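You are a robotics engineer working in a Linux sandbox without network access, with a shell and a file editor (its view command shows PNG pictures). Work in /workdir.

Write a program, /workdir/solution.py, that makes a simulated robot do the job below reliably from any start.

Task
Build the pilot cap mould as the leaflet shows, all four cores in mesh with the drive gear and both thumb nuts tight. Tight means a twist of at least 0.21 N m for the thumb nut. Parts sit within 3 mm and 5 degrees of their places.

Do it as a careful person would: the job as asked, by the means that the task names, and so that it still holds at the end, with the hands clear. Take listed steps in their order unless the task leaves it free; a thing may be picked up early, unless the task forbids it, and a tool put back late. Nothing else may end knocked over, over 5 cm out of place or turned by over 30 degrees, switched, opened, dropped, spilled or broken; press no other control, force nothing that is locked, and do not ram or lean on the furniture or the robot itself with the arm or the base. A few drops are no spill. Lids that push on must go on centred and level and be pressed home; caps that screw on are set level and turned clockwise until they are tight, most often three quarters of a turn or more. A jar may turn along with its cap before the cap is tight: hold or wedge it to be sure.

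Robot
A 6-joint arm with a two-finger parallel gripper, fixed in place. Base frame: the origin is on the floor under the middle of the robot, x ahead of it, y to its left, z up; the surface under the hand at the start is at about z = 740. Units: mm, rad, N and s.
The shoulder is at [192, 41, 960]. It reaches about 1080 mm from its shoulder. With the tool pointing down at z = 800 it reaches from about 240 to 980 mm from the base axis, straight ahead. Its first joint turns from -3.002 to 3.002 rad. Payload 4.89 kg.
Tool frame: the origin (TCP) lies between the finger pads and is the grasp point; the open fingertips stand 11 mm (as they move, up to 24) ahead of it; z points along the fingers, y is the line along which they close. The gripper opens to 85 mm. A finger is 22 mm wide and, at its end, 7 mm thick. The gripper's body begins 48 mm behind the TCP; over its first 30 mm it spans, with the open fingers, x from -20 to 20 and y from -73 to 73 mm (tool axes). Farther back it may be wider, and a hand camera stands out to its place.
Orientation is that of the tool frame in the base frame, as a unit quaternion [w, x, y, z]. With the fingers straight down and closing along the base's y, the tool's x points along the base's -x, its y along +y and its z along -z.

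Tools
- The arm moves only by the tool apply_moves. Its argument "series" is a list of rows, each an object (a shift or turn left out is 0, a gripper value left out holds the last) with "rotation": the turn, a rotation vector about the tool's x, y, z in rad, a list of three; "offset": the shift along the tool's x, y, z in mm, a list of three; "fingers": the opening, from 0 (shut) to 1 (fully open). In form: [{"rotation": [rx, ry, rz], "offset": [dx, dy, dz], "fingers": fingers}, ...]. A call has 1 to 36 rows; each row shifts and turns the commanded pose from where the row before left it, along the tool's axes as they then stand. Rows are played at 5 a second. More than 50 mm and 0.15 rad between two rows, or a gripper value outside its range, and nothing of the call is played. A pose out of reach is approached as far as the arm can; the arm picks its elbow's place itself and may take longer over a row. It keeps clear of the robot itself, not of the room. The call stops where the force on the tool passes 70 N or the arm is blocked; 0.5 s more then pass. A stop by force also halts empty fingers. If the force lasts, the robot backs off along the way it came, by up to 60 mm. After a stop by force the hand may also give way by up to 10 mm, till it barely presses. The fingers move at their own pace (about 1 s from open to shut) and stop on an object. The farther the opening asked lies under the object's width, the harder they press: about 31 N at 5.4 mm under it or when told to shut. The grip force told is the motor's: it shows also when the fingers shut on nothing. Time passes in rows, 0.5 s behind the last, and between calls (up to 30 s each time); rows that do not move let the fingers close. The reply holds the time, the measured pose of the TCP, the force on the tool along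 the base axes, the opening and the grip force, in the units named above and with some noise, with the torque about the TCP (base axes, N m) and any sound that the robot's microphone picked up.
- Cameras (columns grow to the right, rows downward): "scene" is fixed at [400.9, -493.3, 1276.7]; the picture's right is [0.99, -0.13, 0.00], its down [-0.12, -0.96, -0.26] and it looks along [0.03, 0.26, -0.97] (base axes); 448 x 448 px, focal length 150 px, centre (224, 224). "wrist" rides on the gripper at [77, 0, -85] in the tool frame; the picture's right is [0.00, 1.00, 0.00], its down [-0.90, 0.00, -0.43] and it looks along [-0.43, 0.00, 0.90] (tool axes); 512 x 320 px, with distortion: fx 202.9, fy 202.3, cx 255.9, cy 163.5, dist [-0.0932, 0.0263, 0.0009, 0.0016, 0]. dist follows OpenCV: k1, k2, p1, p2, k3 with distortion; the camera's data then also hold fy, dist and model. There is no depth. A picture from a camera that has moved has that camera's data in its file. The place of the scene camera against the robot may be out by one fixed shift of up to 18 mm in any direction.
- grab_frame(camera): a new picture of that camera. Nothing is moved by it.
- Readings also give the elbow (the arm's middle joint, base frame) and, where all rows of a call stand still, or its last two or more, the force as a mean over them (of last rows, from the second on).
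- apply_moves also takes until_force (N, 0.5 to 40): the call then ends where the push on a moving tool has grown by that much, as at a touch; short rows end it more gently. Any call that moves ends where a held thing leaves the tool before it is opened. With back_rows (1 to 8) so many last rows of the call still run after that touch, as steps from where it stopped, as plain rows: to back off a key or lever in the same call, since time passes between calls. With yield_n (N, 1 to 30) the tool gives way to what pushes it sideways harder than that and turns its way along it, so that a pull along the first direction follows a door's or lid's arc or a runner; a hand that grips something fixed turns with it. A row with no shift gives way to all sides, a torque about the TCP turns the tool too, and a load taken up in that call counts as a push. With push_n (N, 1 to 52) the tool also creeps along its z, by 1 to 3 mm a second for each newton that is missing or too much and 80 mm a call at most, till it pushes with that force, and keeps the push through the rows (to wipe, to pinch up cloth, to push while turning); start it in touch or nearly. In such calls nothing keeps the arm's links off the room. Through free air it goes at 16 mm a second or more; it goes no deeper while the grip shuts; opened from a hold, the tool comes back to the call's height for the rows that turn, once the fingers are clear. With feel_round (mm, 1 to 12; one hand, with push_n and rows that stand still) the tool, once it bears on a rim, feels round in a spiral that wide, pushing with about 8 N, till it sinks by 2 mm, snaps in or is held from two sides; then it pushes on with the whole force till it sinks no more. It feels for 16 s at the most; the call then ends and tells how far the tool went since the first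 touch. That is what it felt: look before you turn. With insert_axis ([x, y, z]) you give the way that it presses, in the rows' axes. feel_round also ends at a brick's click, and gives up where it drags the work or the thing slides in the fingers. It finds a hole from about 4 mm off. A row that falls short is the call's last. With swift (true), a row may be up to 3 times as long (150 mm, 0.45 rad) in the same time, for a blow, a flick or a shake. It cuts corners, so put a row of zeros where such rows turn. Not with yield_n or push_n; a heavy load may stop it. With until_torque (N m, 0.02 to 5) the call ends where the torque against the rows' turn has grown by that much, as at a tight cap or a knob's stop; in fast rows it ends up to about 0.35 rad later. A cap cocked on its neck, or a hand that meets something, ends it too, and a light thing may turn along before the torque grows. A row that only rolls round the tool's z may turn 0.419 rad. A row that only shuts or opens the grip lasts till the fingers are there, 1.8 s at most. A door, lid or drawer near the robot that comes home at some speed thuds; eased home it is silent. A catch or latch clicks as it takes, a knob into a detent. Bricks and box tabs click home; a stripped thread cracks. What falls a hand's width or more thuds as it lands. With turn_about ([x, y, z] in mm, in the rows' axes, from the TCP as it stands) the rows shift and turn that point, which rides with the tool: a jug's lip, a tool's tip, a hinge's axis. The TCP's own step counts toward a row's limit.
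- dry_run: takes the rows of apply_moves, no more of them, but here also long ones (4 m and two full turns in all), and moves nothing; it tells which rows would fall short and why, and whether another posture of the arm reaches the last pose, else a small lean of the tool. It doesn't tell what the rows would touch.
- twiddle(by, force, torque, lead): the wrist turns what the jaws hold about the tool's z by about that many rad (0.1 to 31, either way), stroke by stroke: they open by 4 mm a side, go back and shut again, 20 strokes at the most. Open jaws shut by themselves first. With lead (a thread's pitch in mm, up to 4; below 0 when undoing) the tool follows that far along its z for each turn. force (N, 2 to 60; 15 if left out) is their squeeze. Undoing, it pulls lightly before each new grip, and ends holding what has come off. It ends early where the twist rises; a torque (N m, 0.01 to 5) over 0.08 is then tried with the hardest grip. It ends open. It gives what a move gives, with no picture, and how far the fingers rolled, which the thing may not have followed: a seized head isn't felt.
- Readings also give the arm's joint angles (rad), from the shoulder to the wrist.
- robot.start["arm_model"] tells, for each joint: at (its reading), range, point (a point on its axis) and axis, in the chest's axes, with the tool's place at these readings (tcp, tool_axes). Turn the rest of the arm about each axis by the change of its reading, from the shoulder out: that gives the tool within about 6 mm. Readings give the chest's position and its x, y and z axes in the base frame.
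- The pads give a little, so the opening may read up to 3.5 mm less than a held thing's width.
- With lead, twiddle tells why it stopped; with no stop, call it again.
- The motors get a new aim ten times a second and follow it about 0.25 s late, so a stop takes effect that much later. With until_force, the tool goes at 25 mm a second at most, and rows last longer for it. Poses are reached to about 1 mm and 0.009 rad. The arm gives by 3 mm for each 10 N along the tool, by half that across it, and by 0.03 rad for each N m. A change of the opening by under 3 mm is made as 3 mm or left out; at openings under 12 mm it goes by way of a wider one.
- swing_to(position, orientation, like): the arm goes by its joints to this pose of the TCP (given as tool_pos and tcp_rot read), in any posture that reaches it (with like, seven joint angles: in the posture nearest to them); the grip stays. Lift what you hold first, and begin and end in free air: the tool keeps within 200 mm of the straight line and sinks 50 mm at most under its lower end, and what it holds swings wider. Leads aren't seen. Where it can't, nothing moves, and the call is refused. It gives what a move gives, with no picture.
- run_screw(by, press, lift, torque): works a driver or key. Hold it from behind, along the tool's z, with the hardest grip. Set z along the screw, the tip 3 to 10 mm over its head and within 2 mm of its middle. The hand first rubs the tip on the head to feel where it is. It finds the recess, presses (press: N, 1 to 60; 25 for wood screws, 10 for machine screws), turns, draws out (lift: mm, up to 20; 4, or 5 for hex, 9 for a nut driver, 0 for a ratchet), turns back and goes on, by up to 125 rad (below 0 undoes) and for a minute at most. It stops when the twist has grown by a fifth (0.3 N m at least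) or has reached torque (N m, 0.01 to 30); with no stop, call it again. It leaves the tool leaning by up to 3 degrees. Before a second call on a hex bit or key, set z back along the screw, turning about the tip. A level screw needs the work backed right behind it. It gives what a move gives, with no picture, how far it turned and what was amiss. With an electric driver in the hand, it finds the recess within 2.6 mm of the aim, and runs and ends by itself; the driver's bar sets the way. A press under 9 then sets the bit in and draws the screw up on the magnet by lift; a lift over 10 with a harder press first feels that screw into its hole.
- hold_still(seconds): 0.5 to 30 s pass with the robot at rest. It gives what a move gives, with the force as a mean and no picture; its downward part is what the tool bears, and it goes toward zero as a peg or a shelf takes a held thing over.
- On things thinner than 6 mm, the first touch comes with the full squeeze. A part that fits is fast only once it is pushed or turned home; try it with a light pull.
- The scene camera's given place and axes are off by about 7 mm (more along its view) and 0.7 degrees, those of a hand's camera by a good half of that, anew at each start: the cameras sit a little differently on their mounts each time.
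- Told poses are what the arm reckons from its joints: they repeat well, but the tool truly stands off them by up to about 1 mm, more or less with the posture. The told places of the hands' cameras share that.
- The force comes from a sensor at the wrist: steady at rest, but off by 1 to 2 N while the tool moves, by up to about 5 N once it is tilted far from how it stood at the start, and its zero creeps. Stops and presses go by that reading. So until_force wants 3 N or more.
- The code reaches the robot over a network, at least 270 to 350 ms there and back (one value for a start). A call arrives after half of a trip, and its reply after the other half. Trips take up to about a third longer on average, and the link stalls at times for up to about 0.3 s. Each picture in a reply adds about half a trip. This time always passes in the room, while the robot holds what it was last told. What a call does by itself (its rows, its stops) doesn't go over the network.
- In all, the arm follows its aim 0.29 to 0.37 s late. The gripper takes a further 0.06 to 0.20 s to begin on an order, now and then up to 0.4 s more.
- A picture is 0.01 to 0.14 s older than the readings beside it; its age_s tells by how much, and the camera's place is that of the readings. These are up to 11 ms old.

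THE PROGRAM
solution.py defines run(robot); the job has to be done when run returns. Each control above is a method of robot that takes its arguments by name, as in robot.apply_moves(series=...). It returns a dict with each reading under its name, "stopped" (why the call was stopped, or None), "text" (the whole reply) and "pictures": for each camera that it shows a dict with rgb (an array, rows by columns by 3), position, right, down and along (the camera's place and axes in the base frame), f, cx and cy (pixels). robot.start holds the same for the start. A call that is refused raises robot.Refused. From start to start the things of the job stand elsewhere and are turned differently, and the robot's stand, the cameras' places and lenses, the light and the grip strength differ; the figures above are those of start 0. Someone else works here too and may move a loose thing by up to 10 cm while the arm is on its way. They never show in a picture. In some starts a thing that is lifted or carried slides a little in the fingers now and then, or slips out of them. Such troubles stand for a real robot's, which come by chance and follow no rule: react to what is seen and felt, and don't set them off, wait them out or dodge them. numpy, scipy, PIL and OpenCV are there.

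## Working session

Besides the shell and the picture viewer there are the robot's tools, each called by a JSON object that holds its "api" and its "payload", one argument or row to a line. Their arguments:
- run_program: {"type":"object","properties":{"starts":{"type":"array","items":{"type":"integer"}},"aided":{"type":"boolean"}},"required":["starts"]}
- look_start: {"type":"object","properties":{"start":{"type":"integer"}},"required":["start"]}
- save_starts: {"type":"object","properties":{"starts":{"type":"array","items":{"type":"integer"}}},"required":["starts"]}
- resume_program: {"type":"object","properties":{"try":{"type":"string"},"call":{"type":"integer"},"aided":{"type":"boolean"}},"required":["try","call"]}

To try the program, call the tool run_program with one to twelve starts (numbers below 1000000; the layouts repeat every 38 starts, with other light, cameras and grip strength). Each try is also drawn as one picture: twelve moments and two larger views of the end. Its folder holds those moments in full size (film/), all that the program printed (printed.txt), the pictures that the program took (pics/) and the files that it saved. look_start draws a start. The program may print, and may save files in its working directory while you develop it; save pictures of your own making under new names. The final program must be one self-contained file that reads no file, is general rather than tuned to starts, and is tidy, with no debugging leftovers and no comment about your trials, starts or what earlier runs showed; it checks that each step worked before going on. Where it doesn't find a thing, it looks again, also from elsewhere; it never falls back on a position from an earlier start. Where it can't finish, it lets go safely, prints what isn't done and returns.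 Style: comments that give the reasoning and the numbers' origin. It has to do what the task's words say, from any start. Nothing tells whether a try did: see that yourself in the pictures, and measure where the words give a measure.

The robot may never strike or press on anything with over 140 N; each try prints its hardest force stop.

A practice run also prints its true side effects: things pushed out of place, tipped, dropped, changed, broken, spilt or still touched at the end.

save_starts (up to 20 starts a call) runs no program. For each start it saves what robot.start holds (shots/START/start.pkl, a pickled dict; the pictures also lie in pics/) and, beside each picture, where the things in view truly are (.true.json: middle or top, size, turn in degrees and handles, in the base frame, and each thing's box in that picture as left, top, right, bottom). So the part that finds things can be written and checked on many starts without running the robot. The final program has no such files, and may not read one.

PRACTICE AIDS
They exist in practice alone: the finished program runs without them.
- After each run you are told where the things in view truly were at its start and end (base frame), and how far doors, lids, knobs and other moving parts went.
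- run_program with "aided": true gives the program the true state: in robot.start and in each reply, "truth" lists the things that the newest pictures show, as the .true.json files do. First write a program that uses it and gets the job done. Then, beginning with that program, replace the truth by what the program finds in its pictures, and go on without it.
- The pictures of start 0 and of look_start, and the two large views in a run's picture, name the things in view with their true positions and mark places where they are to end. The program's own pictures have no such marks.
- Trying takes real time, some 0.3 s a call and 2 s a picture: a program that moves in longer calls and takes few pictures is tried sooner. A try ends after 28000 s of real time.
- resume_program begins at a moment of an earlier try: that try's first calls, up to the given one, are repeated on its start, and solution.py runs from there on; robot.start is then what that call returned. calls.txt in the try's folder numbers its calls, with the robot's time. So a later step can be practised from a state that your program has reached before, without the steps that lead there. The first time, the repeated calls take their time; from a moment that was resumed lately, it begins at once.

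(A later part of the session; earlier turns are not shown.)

```bash
cd /workdir; cat src/f_job.py
```

```text
# ---------------------------------------------------------------- the job

# The leaflet's steps: the part, its places on the mould, the height of its seated foot over the
# table, and how far above that it first meets its hole, pin or stud (heights found by touch).
STEPS = [('bush', CORE_SEATS, 9, 19), ('gear', [(0, 0)], 37, 24), ('core', CORE_SEATS, 13, 24),
         ('pillar', PILLAR_SEATS, 8, 20), ('spacer', STUDS, 28, 56), ('plate', [(0, 0)], 66, 42),
         ('nut', STUDS, 75, 9)]
# Views that cover the table: distance from the first axis, height, and directions in degrees.  The
# outer ones pass beside and over the leaflet, which stands about 270 mm tall at the table's back.
SURVEY = [(380, 1000, (-65, -40, -15, 10, 35)), (610, 1000, (28, 10, -8, -26, -44, -62)),
          (800, 1000, (-58, -46)), (770, 1110, (-46, -30, -14, 2, 16))]
# Where to try a part that stands on a rim, along and across the pads.  The chamfers catch about 1.5 mm.
PECKS = [(0, 0), (1.8, 0), (-1.8, 0), (0, 2), (0, -2), (3.5, 0), (-3.5, 0)]
HOME = 2.2                      # a part whose top is felt within this is home: 3 mm, less the arm's error
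PITCH = 1.25                    # of the M8 studs
TIGHT = 0.3                     # N m: the 0.21 asked for, and room for the wrist sensor's error


class Stuck(Exception):
    """The job can't go on."""


class Job:
    def __init__(self, robot):
        self.robot, self.arm = robot, Arm(robot)
        self.camera_error, self.green, self.scene = np.zeros(6), None, None
        self.done = []

    # ------------------------------------------------------------ looking

    def picture(self):
        picture = self.robot.grab_frame(camera='wrist')['pictures']['wrist']
        view = View(picture, *self.arm.pose, self.arm.opening)
        record(view, self.arm.held)  #DEV
        return view if self.green is None else view.develop(self.camera_error, self.green)

    def sweep(self, shift):
        """Pictures of the whole table.  A shift gives them from other places."""
        views = []
        for radius, height, directions in SURVEY:
            for direction in np.radians(directions) + shift / 400:
                place = at_height(SHOULDER + (radius - abs(shift)) * heading(direction), height)
                self.arm.move((place, attitude(direction)), opening=85)
                views.append(self.picture())
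        return views

    def get_bearings(self):
        """Finds the mould, calibrates the camera on it, and finds all else."""
        for shift in (0, 45, -45):
            views = self.sweep(shift)
            seen = [mould for mould in map(spot_mould, views) if mould is not None]
            if len(seen) >= 2:
                break
        else:
            raise Stuck('the mould was not found')
        self.green = table_colour(views)
        mould = min(seen, key=lambda a: sum(apart(a.foot, b.foot) for b in seen))
        self.camera_error, mould, _ = calibrate([view.develop(np.zeros(6), self.green) for view in views], mould)
        log('rough', self.camera_error.round(1), mould.foot.round(1))  #DEV
        self.scene = Scene(mould)
        self.scene.outline([view.develop(self.camera_error, self.green) for view in views])
        close = []
        for turn, height in ((0, 90), (1.3, 15), (2.6, 15), (0.6, 15), (-0.6, 15), (-1.3, 15), (-2.6, 15)):
            pose = (at_height(mould.foot, TRAVEL + height), attitude(polar(mould.foot)[1] + turn))
            if clearance([pose], 85, self.scene.things) > 10 and self.travel(pose):
                close.append(self.picture())
        self.camera_error, mould, holes = calibrate(views + close, mould)
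        log('fine', self.camera_error.round(1), mould.foot.round(1), np.degrees(rotvec(mould.axes)).round(2), holes)  #DEV
        if holes < 20:
            raise Stuck("too few of the mould's holes were seen to calibrate the camera")
        self.scene = Scene(mould)
        self.take_stock([view.develop(self.camera_error, self.green) for view in views])

    def take_stock(self, views):
        self.scene.outline(views)
        self.scene.find_parts(views, self.scene.table)
        log('stock', *['\n   %s %s t%.0f %s' % (t.kind, t.middle.round(), np.degrees(t.tilt), off(t)) for t in self.scene.things])  #DEV

    def survey(self, shift=0):
        radius, height, directions = SURVEY[0]
        first = np.radians(directions[0])
        self.travel((at_height(SHOULDER + radius * heading(first), height), attitude(first)), 85)
        self.take_stock(self.sweep(shift))

    def look_at(self, point, radius=130, count=2):
        """Brings the scene round a point up to date."""
        views = []
        for pose in viewpoints(point, self.arm.aim, self.scene.things, count):
            if self.travel(pose, 85):
                views.append(self.picture())
        if not views or not self.scene.update(views, point, radius):
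            self.survey()

    def inspect(self, part):
        """Looks at a part from near by.  Returns it as it now is, or None if it has gone."""
        log('inspect', part.kind, part.middle.round())  #DEV
        self.look_at(part.middle, 130, 2 if part.tilt < 0.01 and part.kind not in ('core', 'plate') else 3)
        return next((t for t in self.scene.loose(part.kind) if t is part), None)

    # ------------------------------------------------------------ moving

    def travel(self, goal, opening=None):
        arm = self.arm
        way = route(arm.aim, goal, max(opening or 0, arm.opening), self.scene.things, arm.held)
        log('   no route' if way is None else '   route %d' % len(way))  #DEV
        return way is not None and arm.play(way, opening)

    def rise(self):
        """Back to travelling height from wherever the hand is."""
        way = way_up(self.arm.aim, self.arm.opening, self.arm.held, straight=70)
        if way is None:
            self.arm.shift(40 * UP - 30 * heading(polar(self.arm.aim[0])[1]), step=15)
        else:
            self.arm.move(*way, step=25)

    def lower(self, depth, force, step=2.0):
        """Goes down till the hand or its load meets something; tells whether it did.

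        A stop takes effect a row and a half late, and the arm gives 0.3 mm a newton: the peak is
        higher than the force asked for by about 5 N for each mm of the step.
        """
        return not self.arm.shift(-depth * UP, step=step, still=0, until_force=force)

    def let_go(self):
        self.arm.held = None
        self.arm.fingers(self.arm.width + 10)

    # ------------------------------------------------------------ taking and putting down

    def reach_for(self, part, grasp):
        """Brings the open fingers round a part; tells whether they got there."""
        arm, (low, high) = self.arm, grasp.way
        log('pick', part.kind, 'cost', round(grasp.cost), 'w', grasp.width, grasp.opening, 'swing', np.degrees(np.arccos(np.clip(-grasp.pose[1][:, 2] @ part.axis, -1, 1))).round(), 'tilt', round(np.degrees(part.tilt)), off(part))  #DEV
        if not self.travel(high, grasp.opening):
            return False
        arm.move(low, step=20, until_force=15)
        # A last look, since the part may have been moved while the arm was on its way.
        sight = self.scene.sight([self.picture()], part, 15)
        seen, area = sight.slide(part, 2.0), sight.area(part)
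        log('   last look', (seen.foot - part.foot).round(1), round(sight.support(part), 2), round(sight.support(seen), 2), round(area), off(seen))  #DEV
        elsewhere = apart(seen.foot, part.foot) > 3.5 and sight.gain(seen) > sight.gain(part) + 0.15 * area
        gone = area > 150 and (elsewhere or sight.support(seen) < 0) and not self.scene.on_mould(part)
        if not gone and arm.move(grasp.pose, step=5, until_force=12):
            return True
        if not gone:
            log('   blocked')  #DEV
            self.scene.refuted.append(replace(part))
        arm.move(low, high, step=20)
        return False

    def pick(self, part, grasp):
        """Takes a part and lifts it to travelling height; tells whether that worked."""
        arm, (low, high) = self.arm, grasp.way
        if not self.reach_for(part, grasp):
            return False
        arm.fingers(0)
        if not grasp.width - 4 < arm.opening < grasp.width + 2:     # the pads give by up to 3.5 mm
            log('   missed')  #DEV
            self.scene.refuted.append(replace(part))
            arm.fingers(max(grasp.opening, arm.opening + 8))
            arm.move(low, high, step=20)
            return False
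        held = in_hand(part, arm.pose)
        if part.kind != 'plate':                        # the pads centre a part and set it square
            held = held.moved(turn=rotvec(turn_onto(held.axis, unit(held.axis * (1, 0, 1)))))
        arm.held, arm.width = held.moved((0, -held.middle[1], 0)), grasp.width
        self.scene.things.remove(part)
        self.scene.refuted.clear()
        self.picture()  #DEV
        arm.move(low, step=10, still=0)
        arm.move(high, step=25)
        inject_drop(self)  #DEV
        return True

    def put_down(self):
        """Sets the held part on a free spot: upright if the hand can, else so that it can be stood up next."""
        arm, scene = self.arm, self.scene
        for pose, (low, high), tilt in plan_put_down(arm.held, arm.width, scene, arm.load.middle):
            if self.travel(high):
                log('put down', arm.held.kind, pose[0].round(), tilt)  #DEV
                self.picture()  #DEV
                arm.move(low, shifted(pose, 22 * UP), step=20, until_force=15)
                self.lower(30, 4)
                scene.things.append(arm.load.tilted(tilt).resting())
                self.let_go()
                arm.shift(45 * UP, step=12, still=0)
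                self.rise()
                return
        raise Stuck(f'no place was found to put a {arm.held.kind} down')

    def plan(self, part, *without):
        return plan_grasp(part, self.arm.aim, self.scene.others(part, *without))

    def move_aside(self, part):
        part = self.inspect(part)
        grasp = None if part is None else self.plan(part)
        if grasp is not None and self.pick(part, grasp):
            self.put_down()
            self.look_again(part.middle, part.reach + 40)

    def look_again(self, point, radius):
        """Looks where a part has been taken from; the plate may have hidden things there."""
        if radius > 100:
            self.scene.things = [t for t in self.scene.things if t.kind != 'rest' or t.distance(point) > radius]
        self.look_at(point, max(radius, 130), 3)

    def make_room(self, part):
        """Takes away a neighbour that keeps the hand from a part."""
        near = sorted((t for t in self.scene.loose() if t is not part and t.distance(part.middle) < 130),
                      key=lambda t: t.distance(part.middle))
        movable = [t for t in near if self.plan(t) is not None]
        log('make room', part.kind, [t.kind for t in near], [t.kind for t in movable])  #DEV
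        if movable:
            self.move_aside(next((t for t in movable if self.plan(part, t) is not None), movable[0]))

    def search(self, kind):
        """Looks for a part that isn't known: all over, from other places, and under the plate."""
        log('search', kind)  #DEV
        scene = self.scene
        for shift in (0, 45, None, -45):
            if shift is not None:
                self.survey(shift)
            elif scene.loose('plate'):
                self.move_aside(scene.loose('plate')[0])
            for other in scene.loose():                 # from afar it may have been taken for another kind
                suspect = scene.lacking(other.kind) < 0 or (shift == -45 and kind in LOOK_ALIKES.get(other.kind, ()))
                if suspect and other in scene.things and not scene.loose(kind):
                    self.inspect(other)
            if scene.loose(kind):
                return
        raise Stuck(f'no loose {kind} was found')

    def fetch(self, kind):
        """One try to get a part of that kind into the hand, held so that it can be built in."""
        if not self.scene.loose(kind):
            self.search(kind)

        def effort(thing):
            grasp = self.plan(thing)
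            return (1e4 if grasp is None else grasp.cost) + thing.distance(self.scene.mould.foot) / 30

        part = self.inspect(min(self.scene.loose(kind), key=effort))
        if part is None:
            return False
        grasp = self.plan(part)
        if grasp is None:
            self.make_room(part)
            return False
        if not self.pick(part, grasp):
            return False
        # Only a part taken from straight above, standing on a flat top, lies true enough in the fingers.
        if kind == 'plate' or (part.tilt < 0.01 and grasp.pose[1][2, 2] < -0.999):
            return True
        self.put_down()
        return False

    # ------------------------------------------------------------ building in

    def measure_plate(self):
        """Finds how the plate hangs: its round knob leaves that open."""
        view, plate = self.picture(), self.arm.load
        sight = Sight([view], plate.middle, plate.reach + 20, self.scene.things, self.scene.table, 30000)
        fitted = sight.float(sight.float(plate, 2.5, 0.04), 1.0, 0.012)
        log('   plate in hand', (fitted.middle - plate.middle).round(1), np.degrees(rotvec(fitted.axes @ plate.axes.T)).round(2), round(sight.support(fitted), 2), off(fitted))  #DEV
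        if sight.support(fitted) > 0.5:
            self.arm.held = in_hand(fitted, self.arm.pose)

    def bring_over(self, seat, entry):
        """Carries the held part to just above where it enters; tells whether the hand fits there."""
        arm = self.arm
        spins = (0, np.pi) if seat.kind == 'plate' else ALL_ROUND
        for measured in (False, True):
            plan = plan_release(arm.held, arm.width, seat, self.scene.things, spins)
            if plan is None or not self.travel(shifted(plan[0], UP * max(plan[1][1][0][2] - plan[0][0][2], entry + 14))):
                return False
            if seat.kind != 'plate' or measured:
                break
            self.measure_plate()
        self.picture()  #DEV
        arm.move(shifted(plan[0], UP * (entry + 14)), step=20, until_force=12)
        return True

    def insert(self, seat, entry):
        """Lowers the held part into its seat; tells whether it is deep enough to be let go.

        A hard landing on a rim would tip the part in the fingers, so it enters slowly.  On a
        chamfer the hand lets itself be led; from a flat rim it lifts off and tries beside it.
        """
        arm, above = self.arm, self.arm.aim
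        along = unit(at_height(above[1][:, 0], 0))      # the pads fix a part across, so it is less sure this way

        def height():
            return arm.load.foot[2] - seat.foot[2]

        self.lower(height() - entry - 2.5, 4, 1.2)
        for x, y in PECKS:
            arm.move((at_height(above[0] + x * along + y * np.cross(UP, along), arm.aim[0][2]), above[1]), still=0)
            touched, turns = self.lower(height() - entry + 5, 3.5, 0.5), 0
            for _ in range(12):
                if not touched:
                    self.lower(height() + 4, 6)
                before = height()
                log('   lowered', seat.kind, (x, y), round(before, 1), ((arm.load.foot - seat.foot) @ above[1])[:2].round(1))  #DEV
                if before < 1.5:
                    return True
                if seat.kind == 'core' and 7 < before < 15 and turns < 5:
                    # Its teeth stand on the drive gear's: lift it off and turn it by a quarter of a tooth.
                    arm.shift(3 * UP)
                    arm.move((arm.aim[0], rot(np.pi / 28 * UP) @ arm.aim[1]))
                    touched, turns = False, turns + 1
                    continue
                arm.play([], still=9, push_n=7 if before > entry - 4 else 14, yield_n=1.5, insert_axis=(-UP @ arm.aim[1]).tolist())
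                log('   pushed', round(height(), 1), ((arm.load.foot - seat.foot) @ above[1])[:2].round(1), (arm.reply['force'] @ above[1]).round(1))  #DEV
                if height() > before - 0.6:
                    break
                touched = height() > entry - 5
            if height() < entry - 5:                    # it is in the hole, so another place won't help
                return height() < 6                     # it may have slid down in the fingers by a few mm
            arm.shift((entry + 2.5 - height()) * UP, still=0)
        return False

    def screw_on(self, seat):
        """Runs the held nut down its stud; tells whether the twist has reached TIGHT."""
        arm = self.arm
        self.lower(arm.load.foot[2] - seat.foot[2], 5)
        log('   nut touches', (arm.load.foot - seat.foot).round(1))  #DEV
        if arm.load.foot[2] - seat.foot[2] < 4:         # its thread meets the stud's 7.5 mm up, unless it is upside down
            return False
        arm.held = None
        for _ in range(5):                              # 7.5 mm of thread take 38 rad
            reply = arm.take(self.robot.twiddle(by=16, force=20, torque=TIGHT, lead=PITCH))
            log('   twiddle', reply.get('fingers rolled'), reply['stopped'])  #DEV
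            if reply['stopped']:
                return 'torque asked' in reply['stopped']
        return False

    def unscrew(self, nut, grasp):
        """Takes a nut off its stud again; tells whether it came off."""
        arm = self.arm
        if not self.reach_for(nut, grasp):
            return False
        for _ in range(4):
            reply = arm.take(self.robot.twiddle(by=-16, force=20, torque=2 * TIGHT, lead=-PITCH))
            log('   undo', reply.get('fingers rolled'), reply['stopped'])  #DEV
            if arm.opening < grasp.width + 2:           # the jaws stay shut on what has come off
                arm.held, arm.width = in_hand(nut, grasp.pose), grasp.width
                self.scene.things.remove(nut)
                break
        self.rise()
        return arm.held is not None

    def feel_top(self, seat):
        """Presses on the part in a seat with the fingertips: how much too high does it stand?"""
        arm, top = self.arm, seat.span()[1]
        opening = 14 if seat.kind in ('gear', 'spacer', 'nut') else 0      # a pin or stud passes between the fingers
        yaw, tips = yaw_and_lean(arm.aim[1])[0], tips_ahead(opening)
        poses = [(at_height(seat.foot, top + tips), attitude(yaw + turn)) for turn in ALL_ROUND[::3]]
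        pose = max(poses, key=lambda pose: min(clearance([pose], opening, self.scene.things), 1.5))
        if not self.travel((at_height(seat.foot, max(arm.aim[0][2], TRAVEL + tips)), pose[1]), opening):
            raise Stuck(f'the hand could not get over a {seat.kind} to check it')
        if not self.lower(arm.aim[0][2] - pose[0][2] - 8, 6, 3.0):
            self.lower(14, 6, 1.0)
        height = arm.pose[0][2] - pose[0][2]
        log('seated', seat.kind, abs(height) < HOME, round(height, 1), arm.reply['force'], off(seat))  #DEV
        self.rise()
        return height

    def check(self, seat, fast=True):
        """Tells whether a part that was let go over its seat is home; if it isn't, takes it out."""
        height = self.feel_top(seat)
        if fast and abs(height) < HOME:
            return True
        part = replace(seat, foot=seat.foot + height * UP, fixed=False)
        grasp = self.plan(part) if height > -HOME else None         # else it has fallen beside its seat
        log('EVENT take_out', seat.kind, height)  #DEV
        self.scene.things.append(part)
        if grasp is not None and (self.unscrew if part.kind == 'nut' else self.pick)(part, grasp):
            self.put_down()
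        else:
            self.scene.things.remove(part)
            self.find_fallen(part)
        return False

    def find_fallen(self, part):
        """Looks under the place where a part was last, and if need be all over."""
        known = len(self.scene.loose(part.kind))
        if part.kind != 'plate':
            self.look_at(at_height(part.middle, self.scene.floor_under(part.middle) + 15), 200, 3)
        if len(self.scene.loose(part.kind)) <= known:
            self.survey()

    def build_in(self, seat, entry):
        """One try to fill a seat."""
        strays = [t for t in self.scene.loose() if self.scene.on_mould(t)]
        if strays:
            self.move_aside(strays[0])
        if not self.fetch(seat.kind):
            return False
        fast = True
        if self.bring_over(seat, entry):
            if seat.kind == 'nut':
                fast = self.screw_on(seat)
            elif self.insert(seat, entry):
                self.let_go()
        self.rise()
        if self.arm.held is None:
            return self.check(seat, fast)
        self.put_down()
        return False

    def recover(self, seat):
        """Finds the part that has slipped out of the fingers; tells whether it fell into its seat."""
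        lost, self.arm.held = self.arm.load, None
        log('DROPPED', lost.kind, lost.middle.round(), self.arm.reply['stopped'])  #DEV
        self.rise()
        if lost.kind == seat.kind and apart(lost.foot, seat.foot) < 8:
            return self.check(seat, seat.kind != 'nut')
        self.find_fallen(lost)
        return False

    def fill(self, seat, entry):
        """Tries till a seat is filled.  Standing a fallen part up takes up to three tries of its own."""
        dropped = False
        for _ in range(24):
            try:
                if self.recover(seat) if dropped else self.build_in(seat, entry):
                    return
                dropped = False
            except Dropped:
                dropped = True
        raise Stuck(f'a {seat.kind} could not be built in')

    def build(self):
        self.get_bearings()
        mould = self.scene.mould
        for kind, places, height, entry in STEPS:
            for x, y in places:
                seat = Thing(kind, mould.point((x, y, height)), mould.axes, fixed=True)
                was = self.scene.loose('plate')[:1] if kind == 'plate' else []
                self.fill(seat, entry)
                self.scene.things.append(seat)
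                self.done.append(kind)
                for plate in was:
                    self.look_again(plate.middle, plate.reach + 40)

    def leave(self):
        """Lets go of what is held, as low as can be, and lifts the hand clear."""
        if self.arm.held is not None:
            try:
                self.put_down()
            except (Stuck, Dropped):
                self.arm.held = None
                self.lower(250, 5)
                self.let_go()
        self.rise()
        self.arm.shift(60 * UP - 40 * heading(polar(self.arm.aim[0])[1]))


def run(robot):
    job = Job(robot)
    try:
        job.build()
        print('The mould is built and both thumb nuts are tight.')
    except (Stuck, robot.Refused) as trouble:
        left = [f'{count - job.done.count(kind)} {kind}' for kind, count in PARTS.items() if job.done.count(kind) < count]
        print(f'Stopped: {trouble}. Not built in: {", ".join(left)}.')
    job.leave()
```

```bash
cd /workdir; cat src/a_base.py src/b_models.py
```

```text
"""Builds the pilot cap mould: bushes, drive gear, cores, pillars, spacers, plate, thumb nuts.

Everything on the table is modelled by a few cylinders and blocks.  The models are fitted to the
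hand camera's pictures, and the same models tell which grasps and ways are clear.
Units are mm, rad, N and s, in the base frame unless said otherwise.
"""
from dataclasses import dataclass, field, replace
from functools import lru_cache

import cv2
import numpy as np
from scipy.optimize import least_squares, minimize
from scipy.spatial.transform import Rotation

TABLE = 740.0                   # height of the table top, as the task gives it
UP = np.array([0.0, 0.0, 1.0])


# ---------------------------------------------------------------- small geometry

def rot(vector):
    return cv2.Rodrigues(np.asarray(vector, float))[0]


def rotvec(matrix):
    return Rotation.from_matrix(matrix).as_rotvec()


def norm(v):
    return float(np.linalg.norm(v))


def unit(v):
    return v / norm(v)


def wrap(angle):
    return (angle + np.pi) % (2 * np.pi) - np.pi


def heading(angle):
    return np.array([np.cos(angle), np.sin(angle), 0.0])


def at_height(point, z):
    return np.array([point[0], point[1], z])


def apart(a, b):
    """Distance as seen from above."""
    return float(np.hypot(a[0] - b[0], a[1] - b[1]))


def ramp(value, low, high):
    return np.clip((value - low) / (high - low), 0, 1)


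def turn_onto(a, b):
    """The shortest rotation that takes unit vector a to unit vector b."""
    axis = np.cross(a, b)
    if norm(axis) < 1e-9:
        return np.eye(3) if a @ b > 0 else rot(np.pi * unit(np.cross(a, [0.6, 0.8, 0.01])))
    return rot(unit(axis) * np.arctan2(norm(axis), a @ b))


# ---------------------------------------------------------------- models of the things

# How well each material agrees with the five colour classes of a pixel:
#                  green warm  blue  dark  light
MATERIALS = {
    'table':      (1.0,  0.0,  0.0,  0.2,  0.0),
    'beyond':     (0.8,  0.3,  0.5,  1.0,  1.0),    # floor and furniture past the table's edge
    'bronze':     (0.1,  0.9,  0.0,  0.9,  0.15),    # a flank mirrors the table and looks dark olive
    'golden':     (0.0,  1.0,  0.0,  0.1,  0.15),    # a bronze or brass end face
    'wood':       (0.0,  1.0,  0.0,  0.5,  0.1),
    'shade':      (1.0,  0.0,  0.0,  0.9,  0.0),    # the table close to a large thing
    'black':      (0.2,  0.1,  0.1,  1.0,  0.5),
    'matt':       (0.1,  0.0,  0.1,  1.0,  0.9),    # a black end face catches the light
    'teeth':      (0.3,  0.2,  0.1,  1.0,  0.6),
    'hole':       (0.1,  0.3,  0.1,  1.0,  0.2),
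    'chrome':     (0.95, 0.95, 0.95, 0.9,  1.0),    # a flank mirrors whatever is round it
    'steel':      (0.4,  0.3,  0.3,  0.7,  1.0),    # the same flank when the part lies
    'bright':     (0.1,  0.0,  0.0,  0.2,  1.0),    # a chrome end face mirrors the ceiling
    'grey':       (0.0,  0.0,  0.0,  0.4,  1.0),
    'flank':      (0.8,  0.3,  0.3,  1.0,  1.0),    # the mould's sides
    'blue':       (0.0,  0.0,  1.0,  0.3,  0.0),
    'gap':        (1.0,  1.0,  0.2,  1.0,  1.0),    # what shows through a hole in the plate
    'paper':      (0.1,  1.0,  1.0,  0.8,  1.0),
}
# What a surface looks like when its part lies on its side: end faces then mirror the table.
SIDEWAYS = {'chrome': 'steel', 'bright': 'steel', 'golden': 'bronze', 'matt': 'black', 'black': 'matt'}
MATERIAL = {name: i for i, name in enumerate(MATERIALS)}
AGREEMENT = np.array(list(MATERIALS.values()), np.float32)


@dataclass
class Rod:
    """A cylinder along a thing's z axis.  With low == high it is a mark on a face."""
    low: float
    high: float
    radius: float
    material: str
    x: float = 0.0
    y: float = 0.0

    def bounds(self):
        return (np.array([self.x - self.radius, self.y - self.radius, self.low]),
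                np.array([self.x + self.radius, self.y + self.radius, self.high]))

    def distance(self, points):
        side = np.hypot(points[..., 0] - self.x, points[..., 1] - self.y) - self.radius
        end = np.maximum(self.low - points[..., 2], points[..., 2] - self.high)
        return np.hypot(np.maximum(side, 0), np.maximum(end, 0)) + np.minimum(np.maximum(side, end), 0)

    def hit(self, eye, ray):
        """For each ray: how far inside the outline it passes, and at what depth it enters."""
        x, y, dx, dy = eye[0] - self.x, eye[1] - self.y, ray[0], ray[1]
        dz = np.where(np.abs(ray[2]) < 1e-4, np.float32(1e-4), ray[2])
        a, b = (self.low - eye[2]) / dz, (self.high - eye[2]) / dz
        first, last = np.minimum(a, b), np.maximum(a, b)
        flat = dx * dx + dy * dy + 1e-8
        nearest = -(x * dx + y * dy) / flat
        t = np.clip(nearest, first, last)
        off = np.sqrt((x + t * dx) ** 2 + (y + t * dy) ** 2) + 1e-4
        slant = (t - nearest) * flat / (off * dz)       # an end face is seen foreshortened
        half_chord = np.sqrt(np.maximum((self.radius ** 2 - off * off) / flat + (t - nearest) ** 2, 0))
        depth = np.clip(nearest - half_chord, first, last)
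        return (self.radius - off) / np.sqrt(1 + slant * slant), depth


@dataclass
class Block:
    """A box in a thing's axes.  With a ridge it narrows upward to that x, like a tent."""
    low: tuple
    high: tuple
    material: str
    ridge: float = None

    def bounds(self):
        return np.array(self.low, float), np.array(self.high, float)

    def __post_init__(self):
        low, high = self.bounds()
        self.normals, self.offsets = np.vstack([np.eye(3), -np.eye(3)]), np.r_[high, -low]
        if self.ridge is not None:
            for face, foot in ((0, at_height(high, low[2])), (3, low)):
                self.normals[face] = unit(self.normals[face] * (high - low)[2] + UP * abs(foot[0] - self.ridge))
                self.offsets[face] = self.normals[face] @ foot

    def distance(self, points):
        out = points @ self.normals.T - self.offsets
        return np.sqrt((np.maximum(out, 0) ** 2).sum(-1)) + np.minimum(out.max(-1), 0)

    def hit(self, eye, ray):
        normals = self.normals.astype(np.float32)
        along = normals @ ray
        along[np.abs(along) < 1e-5] = 1e-5
        t = (self.offsets.astype(np.float32)[:, None] - normals @ eye) / along
        enter, leave = np.where(along < 0, t, -1e6).max(0), np.where(along > 0, t, 1e6).min(0)
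        return (leave - enter) / 2.5, enter             # the chord grows about that fast at an edge


def slab(half_x, half_y, low, high, material, x=0.0, y=0.0):
    return Block((x - half_x, y - half_y, low), (x + half_x, y + half_y, high), material)


def marks(z, material, places):
    return [Rod(z + 0.1, z + 0.1, radius, material, x, y) for x, y, radius in places]


def face(z, radius, material, bore=None, down=False):
    """An end face or shoulder, a hair outside its cylinder."""
    out = -0.1 if down else 0.1
    return [Rod(z + k * out, z + k * out, r, m) for k, r, m in ((1, radius, material), (2, bore, 'hole')) if r]


# Sizes are measured on close pictures of the parts.  A thing's origin is the middle of its foot.
# The cores stand 42.5 mm from the middle: module 2.5 and 20 + 14 teeth.
CORE_SEATS = [(30.05, 30.05), (30.05, -30.05), (-30.05, 30.05), (-30.05, -30.05)]
PILLAR_SEATS = [(48.0, 82.0), (-48.0, -82.0)]
STUDS = [(0.0, 82.0), (0.0, -82.0)]
MOULD_HOLES = [(x, y, 11.3) for x, y in CORE_SEATS] + [(x, y, 8.3) for x, y in PILLAR_SEATS]
PLATE_HOLES = ([(x, y, 14.0) for x, y in CORE_SEATS] + [(x, y, 8.6) for x, y in PILLAR_SEATS]
               + [(x, y, 4.8) for x, y in STUDS])
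GROOVES = (65.5, 81.0)          # a pillar's two upper oil grooves; the third is at its middle
HOLDER_HOLES = [(x, y, 8.0) for x in (-32.0, 32.0) for y in (-60.0, 0.0, 60.0)]
SHAPES = {
    'bush': [Rod(0, 20, 11, 'bronze'), Rod(20, 28, 15, 'bronze'), *face(28, 15, 'golden', 7),
             *face(20, 15, 'golden', down=True), *face(0, 11, 'golden', 7, down=True)],
    'gear': [Rod(0, 12, 26, 'bronze'), *face(12, 22, 'golden'), Rod(12, 26, 12, 'bronze'),
             *face(26, 12, 'golden', 5), *face(0, 22, 'golden', 5, down=True)],
    'core': [Rod(0, 24, 6.5, 'chrome'), Rod(24, 36, 18, 'teeth'), Rod(36, 76, 12.2, 'chrome'),
             Rod(76, 80, 10, 'chrome'), *face(80, 10.5, 'bright'), *face(0, 6, 'bright', down=True)],
    'pillar': [Rod(0, 97, 8, 'chrome'), Rod(97, 100, 6.8, 'bright'), *face(100, 6.5, 'bright')],
    'spacer': [Rod(0, 38, 12, 'black'), *face(38, 12, 'matt', 4.5)],
    'nut': [Rod(0, 6, 8, 'bronze'), Rod(6, 16, 14, 'bronze'), *face(16, 14, 'golden', 3.6),
            *face(6, 14, 'golden', down=True), *face(0, 8, 'golden', 4, down=True)],
    'plate': [slab(64, 98, 0, 9, 'blue'), *marks(9, 'gap', PLATE_HOLES), Rod(9, 37, 11, 'chrome'),
              *face(37, 11, 'bright')],
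    'mould': [slab(70, 130, 0, 6, 'flank'), slab(70, 105, 6, 27.9, 'flank'), slab(70, 105, 27.9, 28, 'grey'),
              *marks(28, 'hole', MOULD_HOLES), Rod(28, 37, 10, 'chrome'), Rod(37, 61, 5, 'chrome'),
              *[Rod(28, 84, 4, 'chrome', x, y) for x, y in STUDS]],
    'holder': [slab(60, 95, 0, 4, 'hole'), slab(60, 95, 4, 28, 'wood')],
    'rest': [slab(9, 66, 0, 18, 'wood'), slab(70, 9, 0, 18, 'wood', y=-57), slab(70, 9, 0, 18, 'wood', y=57)],
    'leaflet': [Block((-97, -211, 0), (102, 211, 267), 'paper', ridge=50)],
}


@lru_cache(None)
def extent(kind):
    """Middle and radius of a ball round a kind of thing, in its own axes."""
    corners = np.array([solid.bounds() for solid in SHAPES[kind]])
    low, high = corners[:, 0].min(0), corners[:, 1].max(0)
    if all(isinstance(solid, Rod) for solid in SHAPES[kind]):
        return (low + high) / 2, float(np.hypot(high[0], (high - low)[2] / 2))
    return (low + high) / 2, norm(high - low) / 2


@dataclass(eq=False)
class Thing:
    kind: str
    foot: np.ndarray
    axes: np.ndarray = field(default_factory=lambda: np.eye(3))
    fixed: bool = False         # built in, or part of the furniture

    @property
    def axis(self):
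        return self.axes[:, 2]

    @property
    def tilt(self):
        return float(np.arctan2(np.hypot(*self.axis[:2]), self.axis[2]))

    @property
    def middle(self):
        return self.point(extent(self.kind)[0])

    @property
    def reach(self):
        return extent(self.kind)[1]

    def point(self, local):
        return self.foot + np.asarray(local, float) @ self.axes.T

    def moved(self, shift=(0, 0, 0), turn=(0, 0, 0)):
        """A copy, turned about its middle and shifted."""
        spin, middle = rot(turn), self.middle
        return replace(self, foot=middle + shift + spin @ (self.foot - middle), axes=spin @ self.axes)

    def tilted(self, tilt):
        """A copy with its axis that far from upright, toward the same side."""
        side = heading(np.arctan2(self.axis[1], self.axis[0]))
        return self.moved(turn=(tilt - self.tilt) * np.cross(UP, side))

    def distance(self, points):
        local = (points - self.foot) @ self.axes
        return np.min([s.distance(local) for s in SHAPES[self.kind] if s.low != s.high], axis=0)

    def spine(self, count=5):
        return self.foot + np.linspace(0.1, 0.9, count)[:, None] * self.axis * 2 * extent(self.kind)[0][2]

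    def span(self):
        """Heights of the lowest and the highest point."""
        up, ends = self.axes[2], []
        for solid in SHAPES[self.kind]:
            low, high = solid.bounds()
            half = (high - low) / 2
            if isinstance(solid, Rod):
                size = solid.radius * np.hypot(up[0], up[1]) + half[2] * abs(up[2])
            else:
                size = half @ np.abs(up)
            ends += [up @ (low + half) - size, up @ (low + half) + size]
        return self.foot[2] + min(ends), self.foot[2] + max(ends)

    def resting(self, z=TABLE):
        """A copy whose lowest point is at that height."""
        return replace(self, foot=self.foot + UP * (z - self.span()[0]))


# The gripper, in tool axes.  Its fingers swing on links 57.5 mm long, so the tips move forward as
# they shut: 11 mm ahead of the TCP when open, 24 mm when shut, as the task says.
def tips_ahead(opening):
    return 11 + np.sqrt(57.5 ** 2 - (37 - (85.4 - opening) / 2) ** 2) - 44.2


def gripper_blocks(opening):
    """Fingers and palm.  A finger thickens away from its tip, as measured on its pictures."""
    tip, inner = tips_ahead(opening), opening / 2
    blocks = [slab(20, 42, -80, -48, 'black')]
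    for back, front, half_x, near, far in ((20, 0, 11, inner, inner + 9),
                                           (37, 20, 12, inner, inner + 15),
                                           (45, 37, 20, inner, inner + 26),
                                           (tip + 80, 45, 20, min(inner, 30), max(inner + 32, 62))):
        for side in (1, -1):
            blocks.append(slab(half_x, (far - near) / 2, tip - back, tip - front, 'black', y=side * (near + far) / 2))
    return blocks
```

```bash
cd /workdir; cat src/c_sight.py
```

```text
# ---------------------------------------------------------------- pictures

@lru_cache(None)
def pixel_rays(lens):
    """The unit ray of every pixel, in the camera's axes."""
    height, width, fx, fy, cx, cy, *distortion = lens
    pixels = np.dstack(np.meshgrid(np.arange(width), np.arange(height))).astype(float).reshape(-1, 1, 2)
    flat = cv2.undistortPointsIter(pixels, np.array([[fx, 0, cx], [0, fy, cy], [0, 0, 1]]), np.array(distortion),
                                   None, None, (cv2.TERM_CRITERIA_COUNT, 20, 0)).reshape(height, width, 2)
    rays = np.dstack([flat, np.ones((height, width))])
    return (rays / np.linalg.norm(rays, axis=2, keepdims=True)).astype(np.float32)


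def greenish(rgb):
    return (rgb[..., 1] > 1.12 * rgb[..., 0]) & (rgb[..., 1] > 1.03 * rgb[..., 2]) & (rgb[..., 1] > 25)


def table_colour(views):
    pixels = np.concatenate([view.rgb[::4, ::4].reshape(-1, 3) for view in views]).astype(float)
    return np.median(pixels[greenish(pixels)], axis=0)


def colour_classes(rgb, table):
    """Shares of green, warm, blue, dark and light in each pixel.

    The green table serves as a grey card: scaled so that it reads (90, 125, 100), steel is neutral
    whatever the light.  The limits lie midway between the colours that the materials then have.
    """
    image = cv2.GaussianBlur(rgb.astype(np.float32), (0, 0), 0.6) * np.float32((90, 125, 100) / table)
    (r, g, b), level = cv2.split(image), image.mean(2)
    scale = level + 12                                  # damps the hue of nearly black pixels
    blue = ramp((b - g) / scale, 0.08, 0.24)
    warm = ramp((r - b) / scale, 0.16, 0.36) * ramp((r - g) / scale, -0.2, -0.05)
    green = ramp((g - r) / scale, 0.10, 0.20) * (1 - blue)
    # Dark is judged against the table near by, since the arm shades parts of it.
    near_table = cv2.blur(green * level, (61, 61)) + 0.02 * 95
    lit = ramp(level * (cv2.blur(green, (61, 61)) + 0.02) / near_table, 0.38, 0.60)
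    light = np.clip(1 - blue - warm - green, 0, 1)
    return np.dstack([green * lit, warm * lit, blue * lit, 1 - lit, light * lit]).astype(np.float16)


class View:
    """One picture of the hand camera, with the place that it was taken from."""

    def __init__(self, picture, tcp, tool_axes, opening):
        self.rgb = np.asarray(picture['rgb'])
        self.lens = (*self.rgb.shape[:2], picture['f'], picture.get('fy', picture['f']), picture['cx'],
                     picture['cy'], *picture.get('dist', [0.0] * 5))
        u, _, vt = np.linalg.svd(np.array([picture['right'], picture['down'], picture['along']], float))
        self.told_eye, self.told_axes = np.array(picture['position'], float), u @ vt
        self.tcp, self.tool_axes, self.opening = tcp, tool_axes, opening
        self.correct(np.zeros(6))

    def correct(self, error):
        """Takes the camera's error on its mount: a shift, and a turn in mrad, in its own axes."""
        self.eye = self.told_eye + error[:3] @ self.told_axes
        self.axes = rot(error[3:] / 1000) @ self.told_axes

    def develop(self, error, table):
        """Classes the pixels, and finds those that the gripper leaves free."""
        self.correct(error)
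        self.classes = colour_classes(self.rgb, table)
        rays = pixel_rays(self.lens)[::2, ::2]
        eye = ((self.eye - self.tcp) @ self.tool_axes).astype(np.float32)[:, None]
        ray = (rays.reshape(-1, 3) @ (self.axes @ self.tool_axes)).T.astype(np.float32)
        hidden = np.zeros(ray.shape[1], np.uint8)
        for block in gripper_blocks(self.opening):
            inside, depth = block.hit(eye, ray)
            hidden |= (inside > 0) & (depth > 0)
        hidden = cv2.resize(hidden.reshape(rays.shape[:2]), self.rgb.shape[1::-1], interpolation=cv2.INTER_NEAREST)
        self.free = cv2.dilate(hidden, np.ones((7, 7), np.uint8)) == 0
        return self

    def project(self, points):
        """Pixels of points; far outside the picture for points beside or behind the camera."""
        _, _, fx, fy, cx, cy, k1, k2, p1, p2, k3 = self.lens
        q = (points - self.eye) @ self.axes.T
        depth = np.maximum(q[..., 2], 1.0)
        x, y = np.clip(q[..., 0] / depth, -3, 3), np.clip(q[..., 1] / depth, -3, 3)
        x = np.where(q[..., 2] > 1, x, 3)
        r2 = x * x + y * y
        radial = 1 + r2 * (k1 + r2 * (k2 + r2 * k3))
        return np.stack([fx * (x * radial + 2 * p1 * x * y + p2 * (r2 + 2 * x * x)) + cx,
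                         fy * (y * radial + p1 * (r2 + 2 * y * y) + 2 * p2 * x * y) + cy], -1)

    def sample(self, image, points, outside=0):
        """The image's values at a 2-D array of points."""
        return cv2.remap(image, self.project(points).astype(np.float32), None, cv2.INTER_LINEAR,
                         borderValue=outside)

    def shows(self, point):
        return self.sample(self.free.astype(np.float32), np.reshape(point, (1, 1, 3)))[0, 0] > 0.5

    def on_level(self, pixels, z):
        """Where the rays of whole pixels (column, row) meet a level plane."""
        rays = pixel_rays(self.lens)[pixels[:, 1], pixels[:, 0]] @ self.axes
        return self.eye + rays * ((z - self.eye[2]) / rays[:, 2:])


# A map of the table from above, wide enough for all that the arm can reach.
CELL = 3.0
MAP_X, MAP_Y = np.arange(150, 1300, CELL), np.arange(-1100, 600, CELL)


def map_points(z):
    x, y = np.meshgrid(MAP_X, MAP_Y, indexing='ij')
    return np.dstack([x, y, np.full_like(x, z)])


def map_value(chart, x, y):
    rows = np.clip((x - MAP_X[0]) / CELL + 0.5, 0, len(MAP_X) - 1).astype(int)
    return chart[rows, np.clip((y - MAP_Y[0]) / CELL + 0.5, 0, len(MAP_Y) - 1).astype(int)]


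def disc(radius):
    size = 2 * int(round(radius / CELL)) + 1
    return cv2.getStructuringElement(cv2.MORPH_ELLIPSE, (size, size))


def from_above(views, images, points):
    """The images' mean at those points; steep and near views count most."""
    total, weights = 0.0, 1e-4
    for view, image in zip(views, images):
        offset = view.eye - points
        distance = np.linalg.norm(offset, axis=2)
        weight = view.sample(view.free.astype(np.float32), points) * ramp(offset[..., 2] / distance, 0.45, 0.8)
        weight *= 300 / distance
        values = view.sample(np.float32(image), points)
        total, weights = total + weight[..., None] * np.atleast_3d(values), weights + weight
    return np.squeeze(total / (weights[..., None] + 0.05)), weights


class Sight:
    """The pixels of some views round a point, to be compared with models of things.

    A ray is cast for each pixel.  `value` tells how well its colour agrees with the material that
    it meets among the known things; a further thing is judged by how much agreement it adds.
    """

    def __init__(self, views, centre, radius, things, table, budget=9000):
        chosen = []
        for view in views:
            towards = centre - view.eye
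            sine = min(radius / norm(towards), 1.0)
            limit = np.sqrt(1 - sine ** 2) if sine < 1 else -1
            chosen.append((pixel_rays(view.lens) @ np.float32(view.axes @ unit(towards)) > limit) & view.free)
        self.stride = max(1, int(np.ceil(np.sqrt(sum(c.sum() for c in chosen) / budget))))
        lattice = (slice(None, None, self.stride),) * 2
        self.chosen = [c[lattice] for c in chosen]
        eyes, rays, classes = [], [], []
        for view, c in zip(views, self.chosen):
            rays.append(pixel_rays(view.lens)[lattice][c] @ view.axes)
            eyes.append(np.broadcast_to(view.eye, rays[-1].shape))
            classes.append(view.classes[lattice][c])
        self.eye, self.ray = (np.ascontiguousarray(np.concatenate(v).T, np.float32) for v in (eyes, rays))
        self.agreement = AGREEMENT @ np.float32(np.concatenate(classes).T)
        self.blur = max(1.5, self.stride) / views[0].lens[2]       # width of an edge, as an angle
        self.depth = np.float32((TABLE - 1 - self.eye[2]) / np.minimum(self.ray[2], -0.01))
        ground = (self.eye + self.ray * self.depth).T
        material = np.where(map_value(table, ground[:, 0], ground[:, 1]), MATERIAL['table'], MATERIAL['beyond'])
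        for thing in things:
            if thing.kind in ('plate', 'mould', 'holder'):
                near = np.flatnonzero(((ground - thing.middle) ** 2).sum(1) < (thing.reach + 30) ** 2)
                shaded = thing.distance(ground[near]) < (30 if thing.kind == 'plate' else 8)
                material[near[shaded]] = MATERIAL['shade']
        self.value = self.agreement[material, np.arange(len(material))]
        for thing in things:
            self.add(thing)

    def paint(self, thing, some=slice(None), mirror=0.4):
        """Agreement and depth with that thing in place, and how much of its telling faces shows.

        An upright chrome flank agrees with anything, so it gets only a share of the credit.
        """
        into = np.float32(thing.axes.T)
        eye, ray = into @ (self.eye[:, some] - np.float32(thing.foot)[:, None]), into @ self.ray[:, some]
        value, depth, shown = self.value[some], self.depth[some], 0.0
        lying = float(ramp(np.sin(thing.tilt), 0.15, 0.56))
        looks = {}
        for material in {solid.material for solid in SHAPES[thing.kind]}:
            own = self.agreement[MATERIAL[material], some]
            if material == 'chrome':
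                own = value + mirror * (own - value)
            if lying:
                own = own + lying * (self.agreement[MATERIAL[SIDEWAYS.get(material, material)], some] - own)
            looks[material] = own, 0.15 + 0.85 * lying if material == 'chrome' else 1.0
        for solid in SHAPES[thing.kind]:
            inside, t = solid.hit(eye, ray)
            cover = np.clip(0.5 + inside / (np.maximum(t, 30) * self.blur), 0, 1) * ((t < depth + 0.05) & (t > 0))
            own, weight = looks[solid.material]
            value, shown = value + cover * (own - value), shown + cover * (weight - shown)
            depth = np.where(cover > 0.5, t, depth)
        return value, depth, shown

    def add(self, thing):
        offset = np.float32(thing.middle)[:, None] - self.eye
        some = np.flatnonzero((offset ** 2).sum(0) - (offset * self.ray).sum(0) ** 2 < (thing.reach + 3) ** 2)
        if len(some):
            self.value[some], self.depth[some], _ = self.paint(thing, some, 1.0)

    def gain(self, thing):
        """The agreement that a thing adds, in pixels."""
        return float((self.paint(thing)[0] - self.value).sum()) * self.stride ** 2

    def support(self, thing):
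        """The gain as a share of the thing's pixels: near 1 if it is there, 0 or less if not."""
        value, _, shown = self.paint(thing, mirror=0.0)
        return float((value - self.value).sum() / (np.sum(shown) + 30 / self.stride ** 2))

    def merit(self, thing):
        """The gain, less what still disagrees on the thing: a big model over two small parts loses."""
        value, _, shown = self.paint(thing)
        return float((value - self.value - 0.6 * shown * (1 - value)).sum()) * self.stride ** 2

    def area(self, thing):
        return float(np.sum(self.paint(thing)[2])) * self.stride ** 2

    def fit(self, pose, steps, fine):
        """The best of the things pose(numbers), looked for from zeros on in steps of those sizes.

        A slight pull toward the start holds whatever the pictures leave open.
        """
        steps = np.asarray(steps, float)
        best = minimize(lambda u: 1.5 * u @ u - self.gain(pose(u * steps)), np.zeros(len(steps)), method='Nelder-Mead',
                        options=dict(initial_simplex=np.eye(len(steps) + 1, len(steps), -1), xatol=fine,
                                     fatol=np.inf, maxfev=70 * len(steps)))
        return pose(best.x * steps)

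    def slide(self, thing, step=3.0, turn=None, fine=0.03):
        """Fits a thing's place on the table, and its heading too if a step is given for that."""
        if turn is None:
            return self.fit(lambda u: thing.moved((*u, 0)), [step] * 2, fine)
        return self.fit(lambda u: thing.moved((*u[:2], 0), u[2] * UP), [step, step, turn], fine)

    def float(self, thing, step=3.0, turn=0.08, fine=0.03):
        """Fits a thing's place and attitude freely; a round thing has no turn about its axis."""
        count = 3 if thing.kind == 'plate' else 2
        return self.fit(lambda u: thing.moved(u[:3], thing.axes[:, :count] @ u[3:]), [step] * 3 + [turn] * count, fine)


# ---------------------------------------------------------------- the mould and the camera's error

def dark_holes(view):
    """Middles (x + iy) of the dark round spots on grey, taken to lie in the mould's top."""
    image = cv2.GaussianBlur(view.rgb.astype(np.float32), (0, 0), 0.7)
    round_it = cv2.morphologyEx(image, cv2.MORPH_CLOSE, np.ones((35, 35), np.uint8))
    found = []
    for outline in cv2.findContours(np.uint8(image.sum(2) < 0.6 * round_it.sum(2)), cv2.RETR_LIST,
                                    cv2.CHAIN_APPROX_NONE)[0]:
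        if len(outline) < 12:
            continue
        points = view.on_level(outline[:, 0], TABLE + 28)[:, :2]
        middle = (points.max(0) + points.min(0)) / 2
        radii = np.linalg.norm(points - middle, axis=1)
        colour = round_it[outline[0, 0, 1], outline[0, 0, 0]]
        if 5.5 < radii.mean() < 14 and radii.std() < 0.13 * radii.mean() and colour.max() < 1.6 * colour.min():
            found.append(complex(*middle))
    return np.array(found)


def spot_mould(view):
    """The mould, if five of its six holes show in their pattern."""
    holes, pattern = dark_holes(view), np.array([complex(x, y) for x, y, _ in MOULD_HOLES])
    best, mould = 4.5, None
    for a in holes:
        for b in holes:
            turn = (b - a) / (pattern[1] - pattern[0])
            if abs(abs(turn) - 1) > 0.12:               # the camera's error scales it by up to 5 %
                continue
            for quarter in (1, 1j):
                middle = a - turn * pattern[0]
                miss = np.abs((middle + turn * quarter * pattern)[:, None] - holes).min(1)
                score = np.sum(np.where(miss < 9, 1 - miss / 60, 0))
                if score > best:
                    yaw = wrap(2 * np.angle(turn * quarter)) / 2        # it is the same both ways round
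                    best, mould = score, Thing('mould', np.array([middle.real, middle.imag, TABLE]), rot(yaw * UP), True)
    return mould


def hole_rims(view, mould):
    """For each hole that shows well: points of its rim in the model, and the pixels of its edge."""
    level = cv2.GaussianBlur(view.rgb.astype(np.float32).mean(2), (0, 0), 0.6)
    spokes = np.array([heading(a) for a in np.arange(24) * np.pi / 12])
    radii = np.arange(-4.5, 4.6, 0.25)
    for x, y, radius in MOULD_HOLES:
        rim = (x, y, 28) + radius * spokes
        points = mould.point(rim[:, None] + radii[:, None] * spokes[:, None])
        if view.sample(view.free.astype(np.float32), points).min() < 1:
            continue
        profiles = view.sample(level, points)
        half = (np.median(profiles[:, 0]) + np.median(profiles[:, -1])) / 2
        good = (profiles[:, 0] < half) & (profiles[:, -1] > half)
        if good.sum() < 18 or np.median(profiles[:, 0]) > 0.6 * np.median(profiles[:, -1]):
            continue
        edge = np.array([np.interp(half, np.maximum.accumulate(p), radii) for p in profiles[good]])
        yield rim[good], spokes[good], view.project(mould.point(rim[good] + edge[:, None] * spokes[good]))


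def calibrate(views, mould):
    """The camera's error on its mount and the mould's place, from the rims of its holes.

    Seen with the hand turned in several ways, the two can be told apart, so the result holds in
    the arm's own reckoning.  Returns the error, the mould and the number of holes that were used.
    """
    guesses = [spot_mould(view) for view in views]
    pairs = [(v, g) for v, g in zip(views, guesses) if g is not None and apart(g.foot, mould.foot) < 40]
    error, rims = np.zeros(6), []
    for _ in range(2):
        rims = [(view, *rim) for view, guess in pairs
                for rim in hole_rims(view, replace(guess, axes=mould.axes))]
        if len(rims) < 12:
            break

        def misses(u):
            placed, result = mould.moved((u[6], u[7], 0), u[8] / 1000 * UP), [u[:6] / (6, 6, 10, 10, 10, 10)]
            for view, rim, spokes, pixels in rims:
                view.correct(u[:6])
                inner, outer = (view.project(placed.point(rim + k * spokes)) for k in (u[9], u[9] + 1))
                outward = (outer - inner) / np.linalg.norm(outer - inner, axis=1, keepdims=True)
                result.append(((pixels - inner) * outward).sum(1) / 0.5)
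            return np.concatenate(result)

        u = least_squares(misses, np.r_[error, np.zeros(4)], loss='soft_l1', diff_step=None, x_scale=1.0).x
        error, mould = u[:6], mould.moved((u[6], u[7], 0), u[8] / 1000 * UP)
        for view in views:
            view.correct(error)
        pairs = [(view, mould) for view in views]
    return error, mould, len(rims)
```

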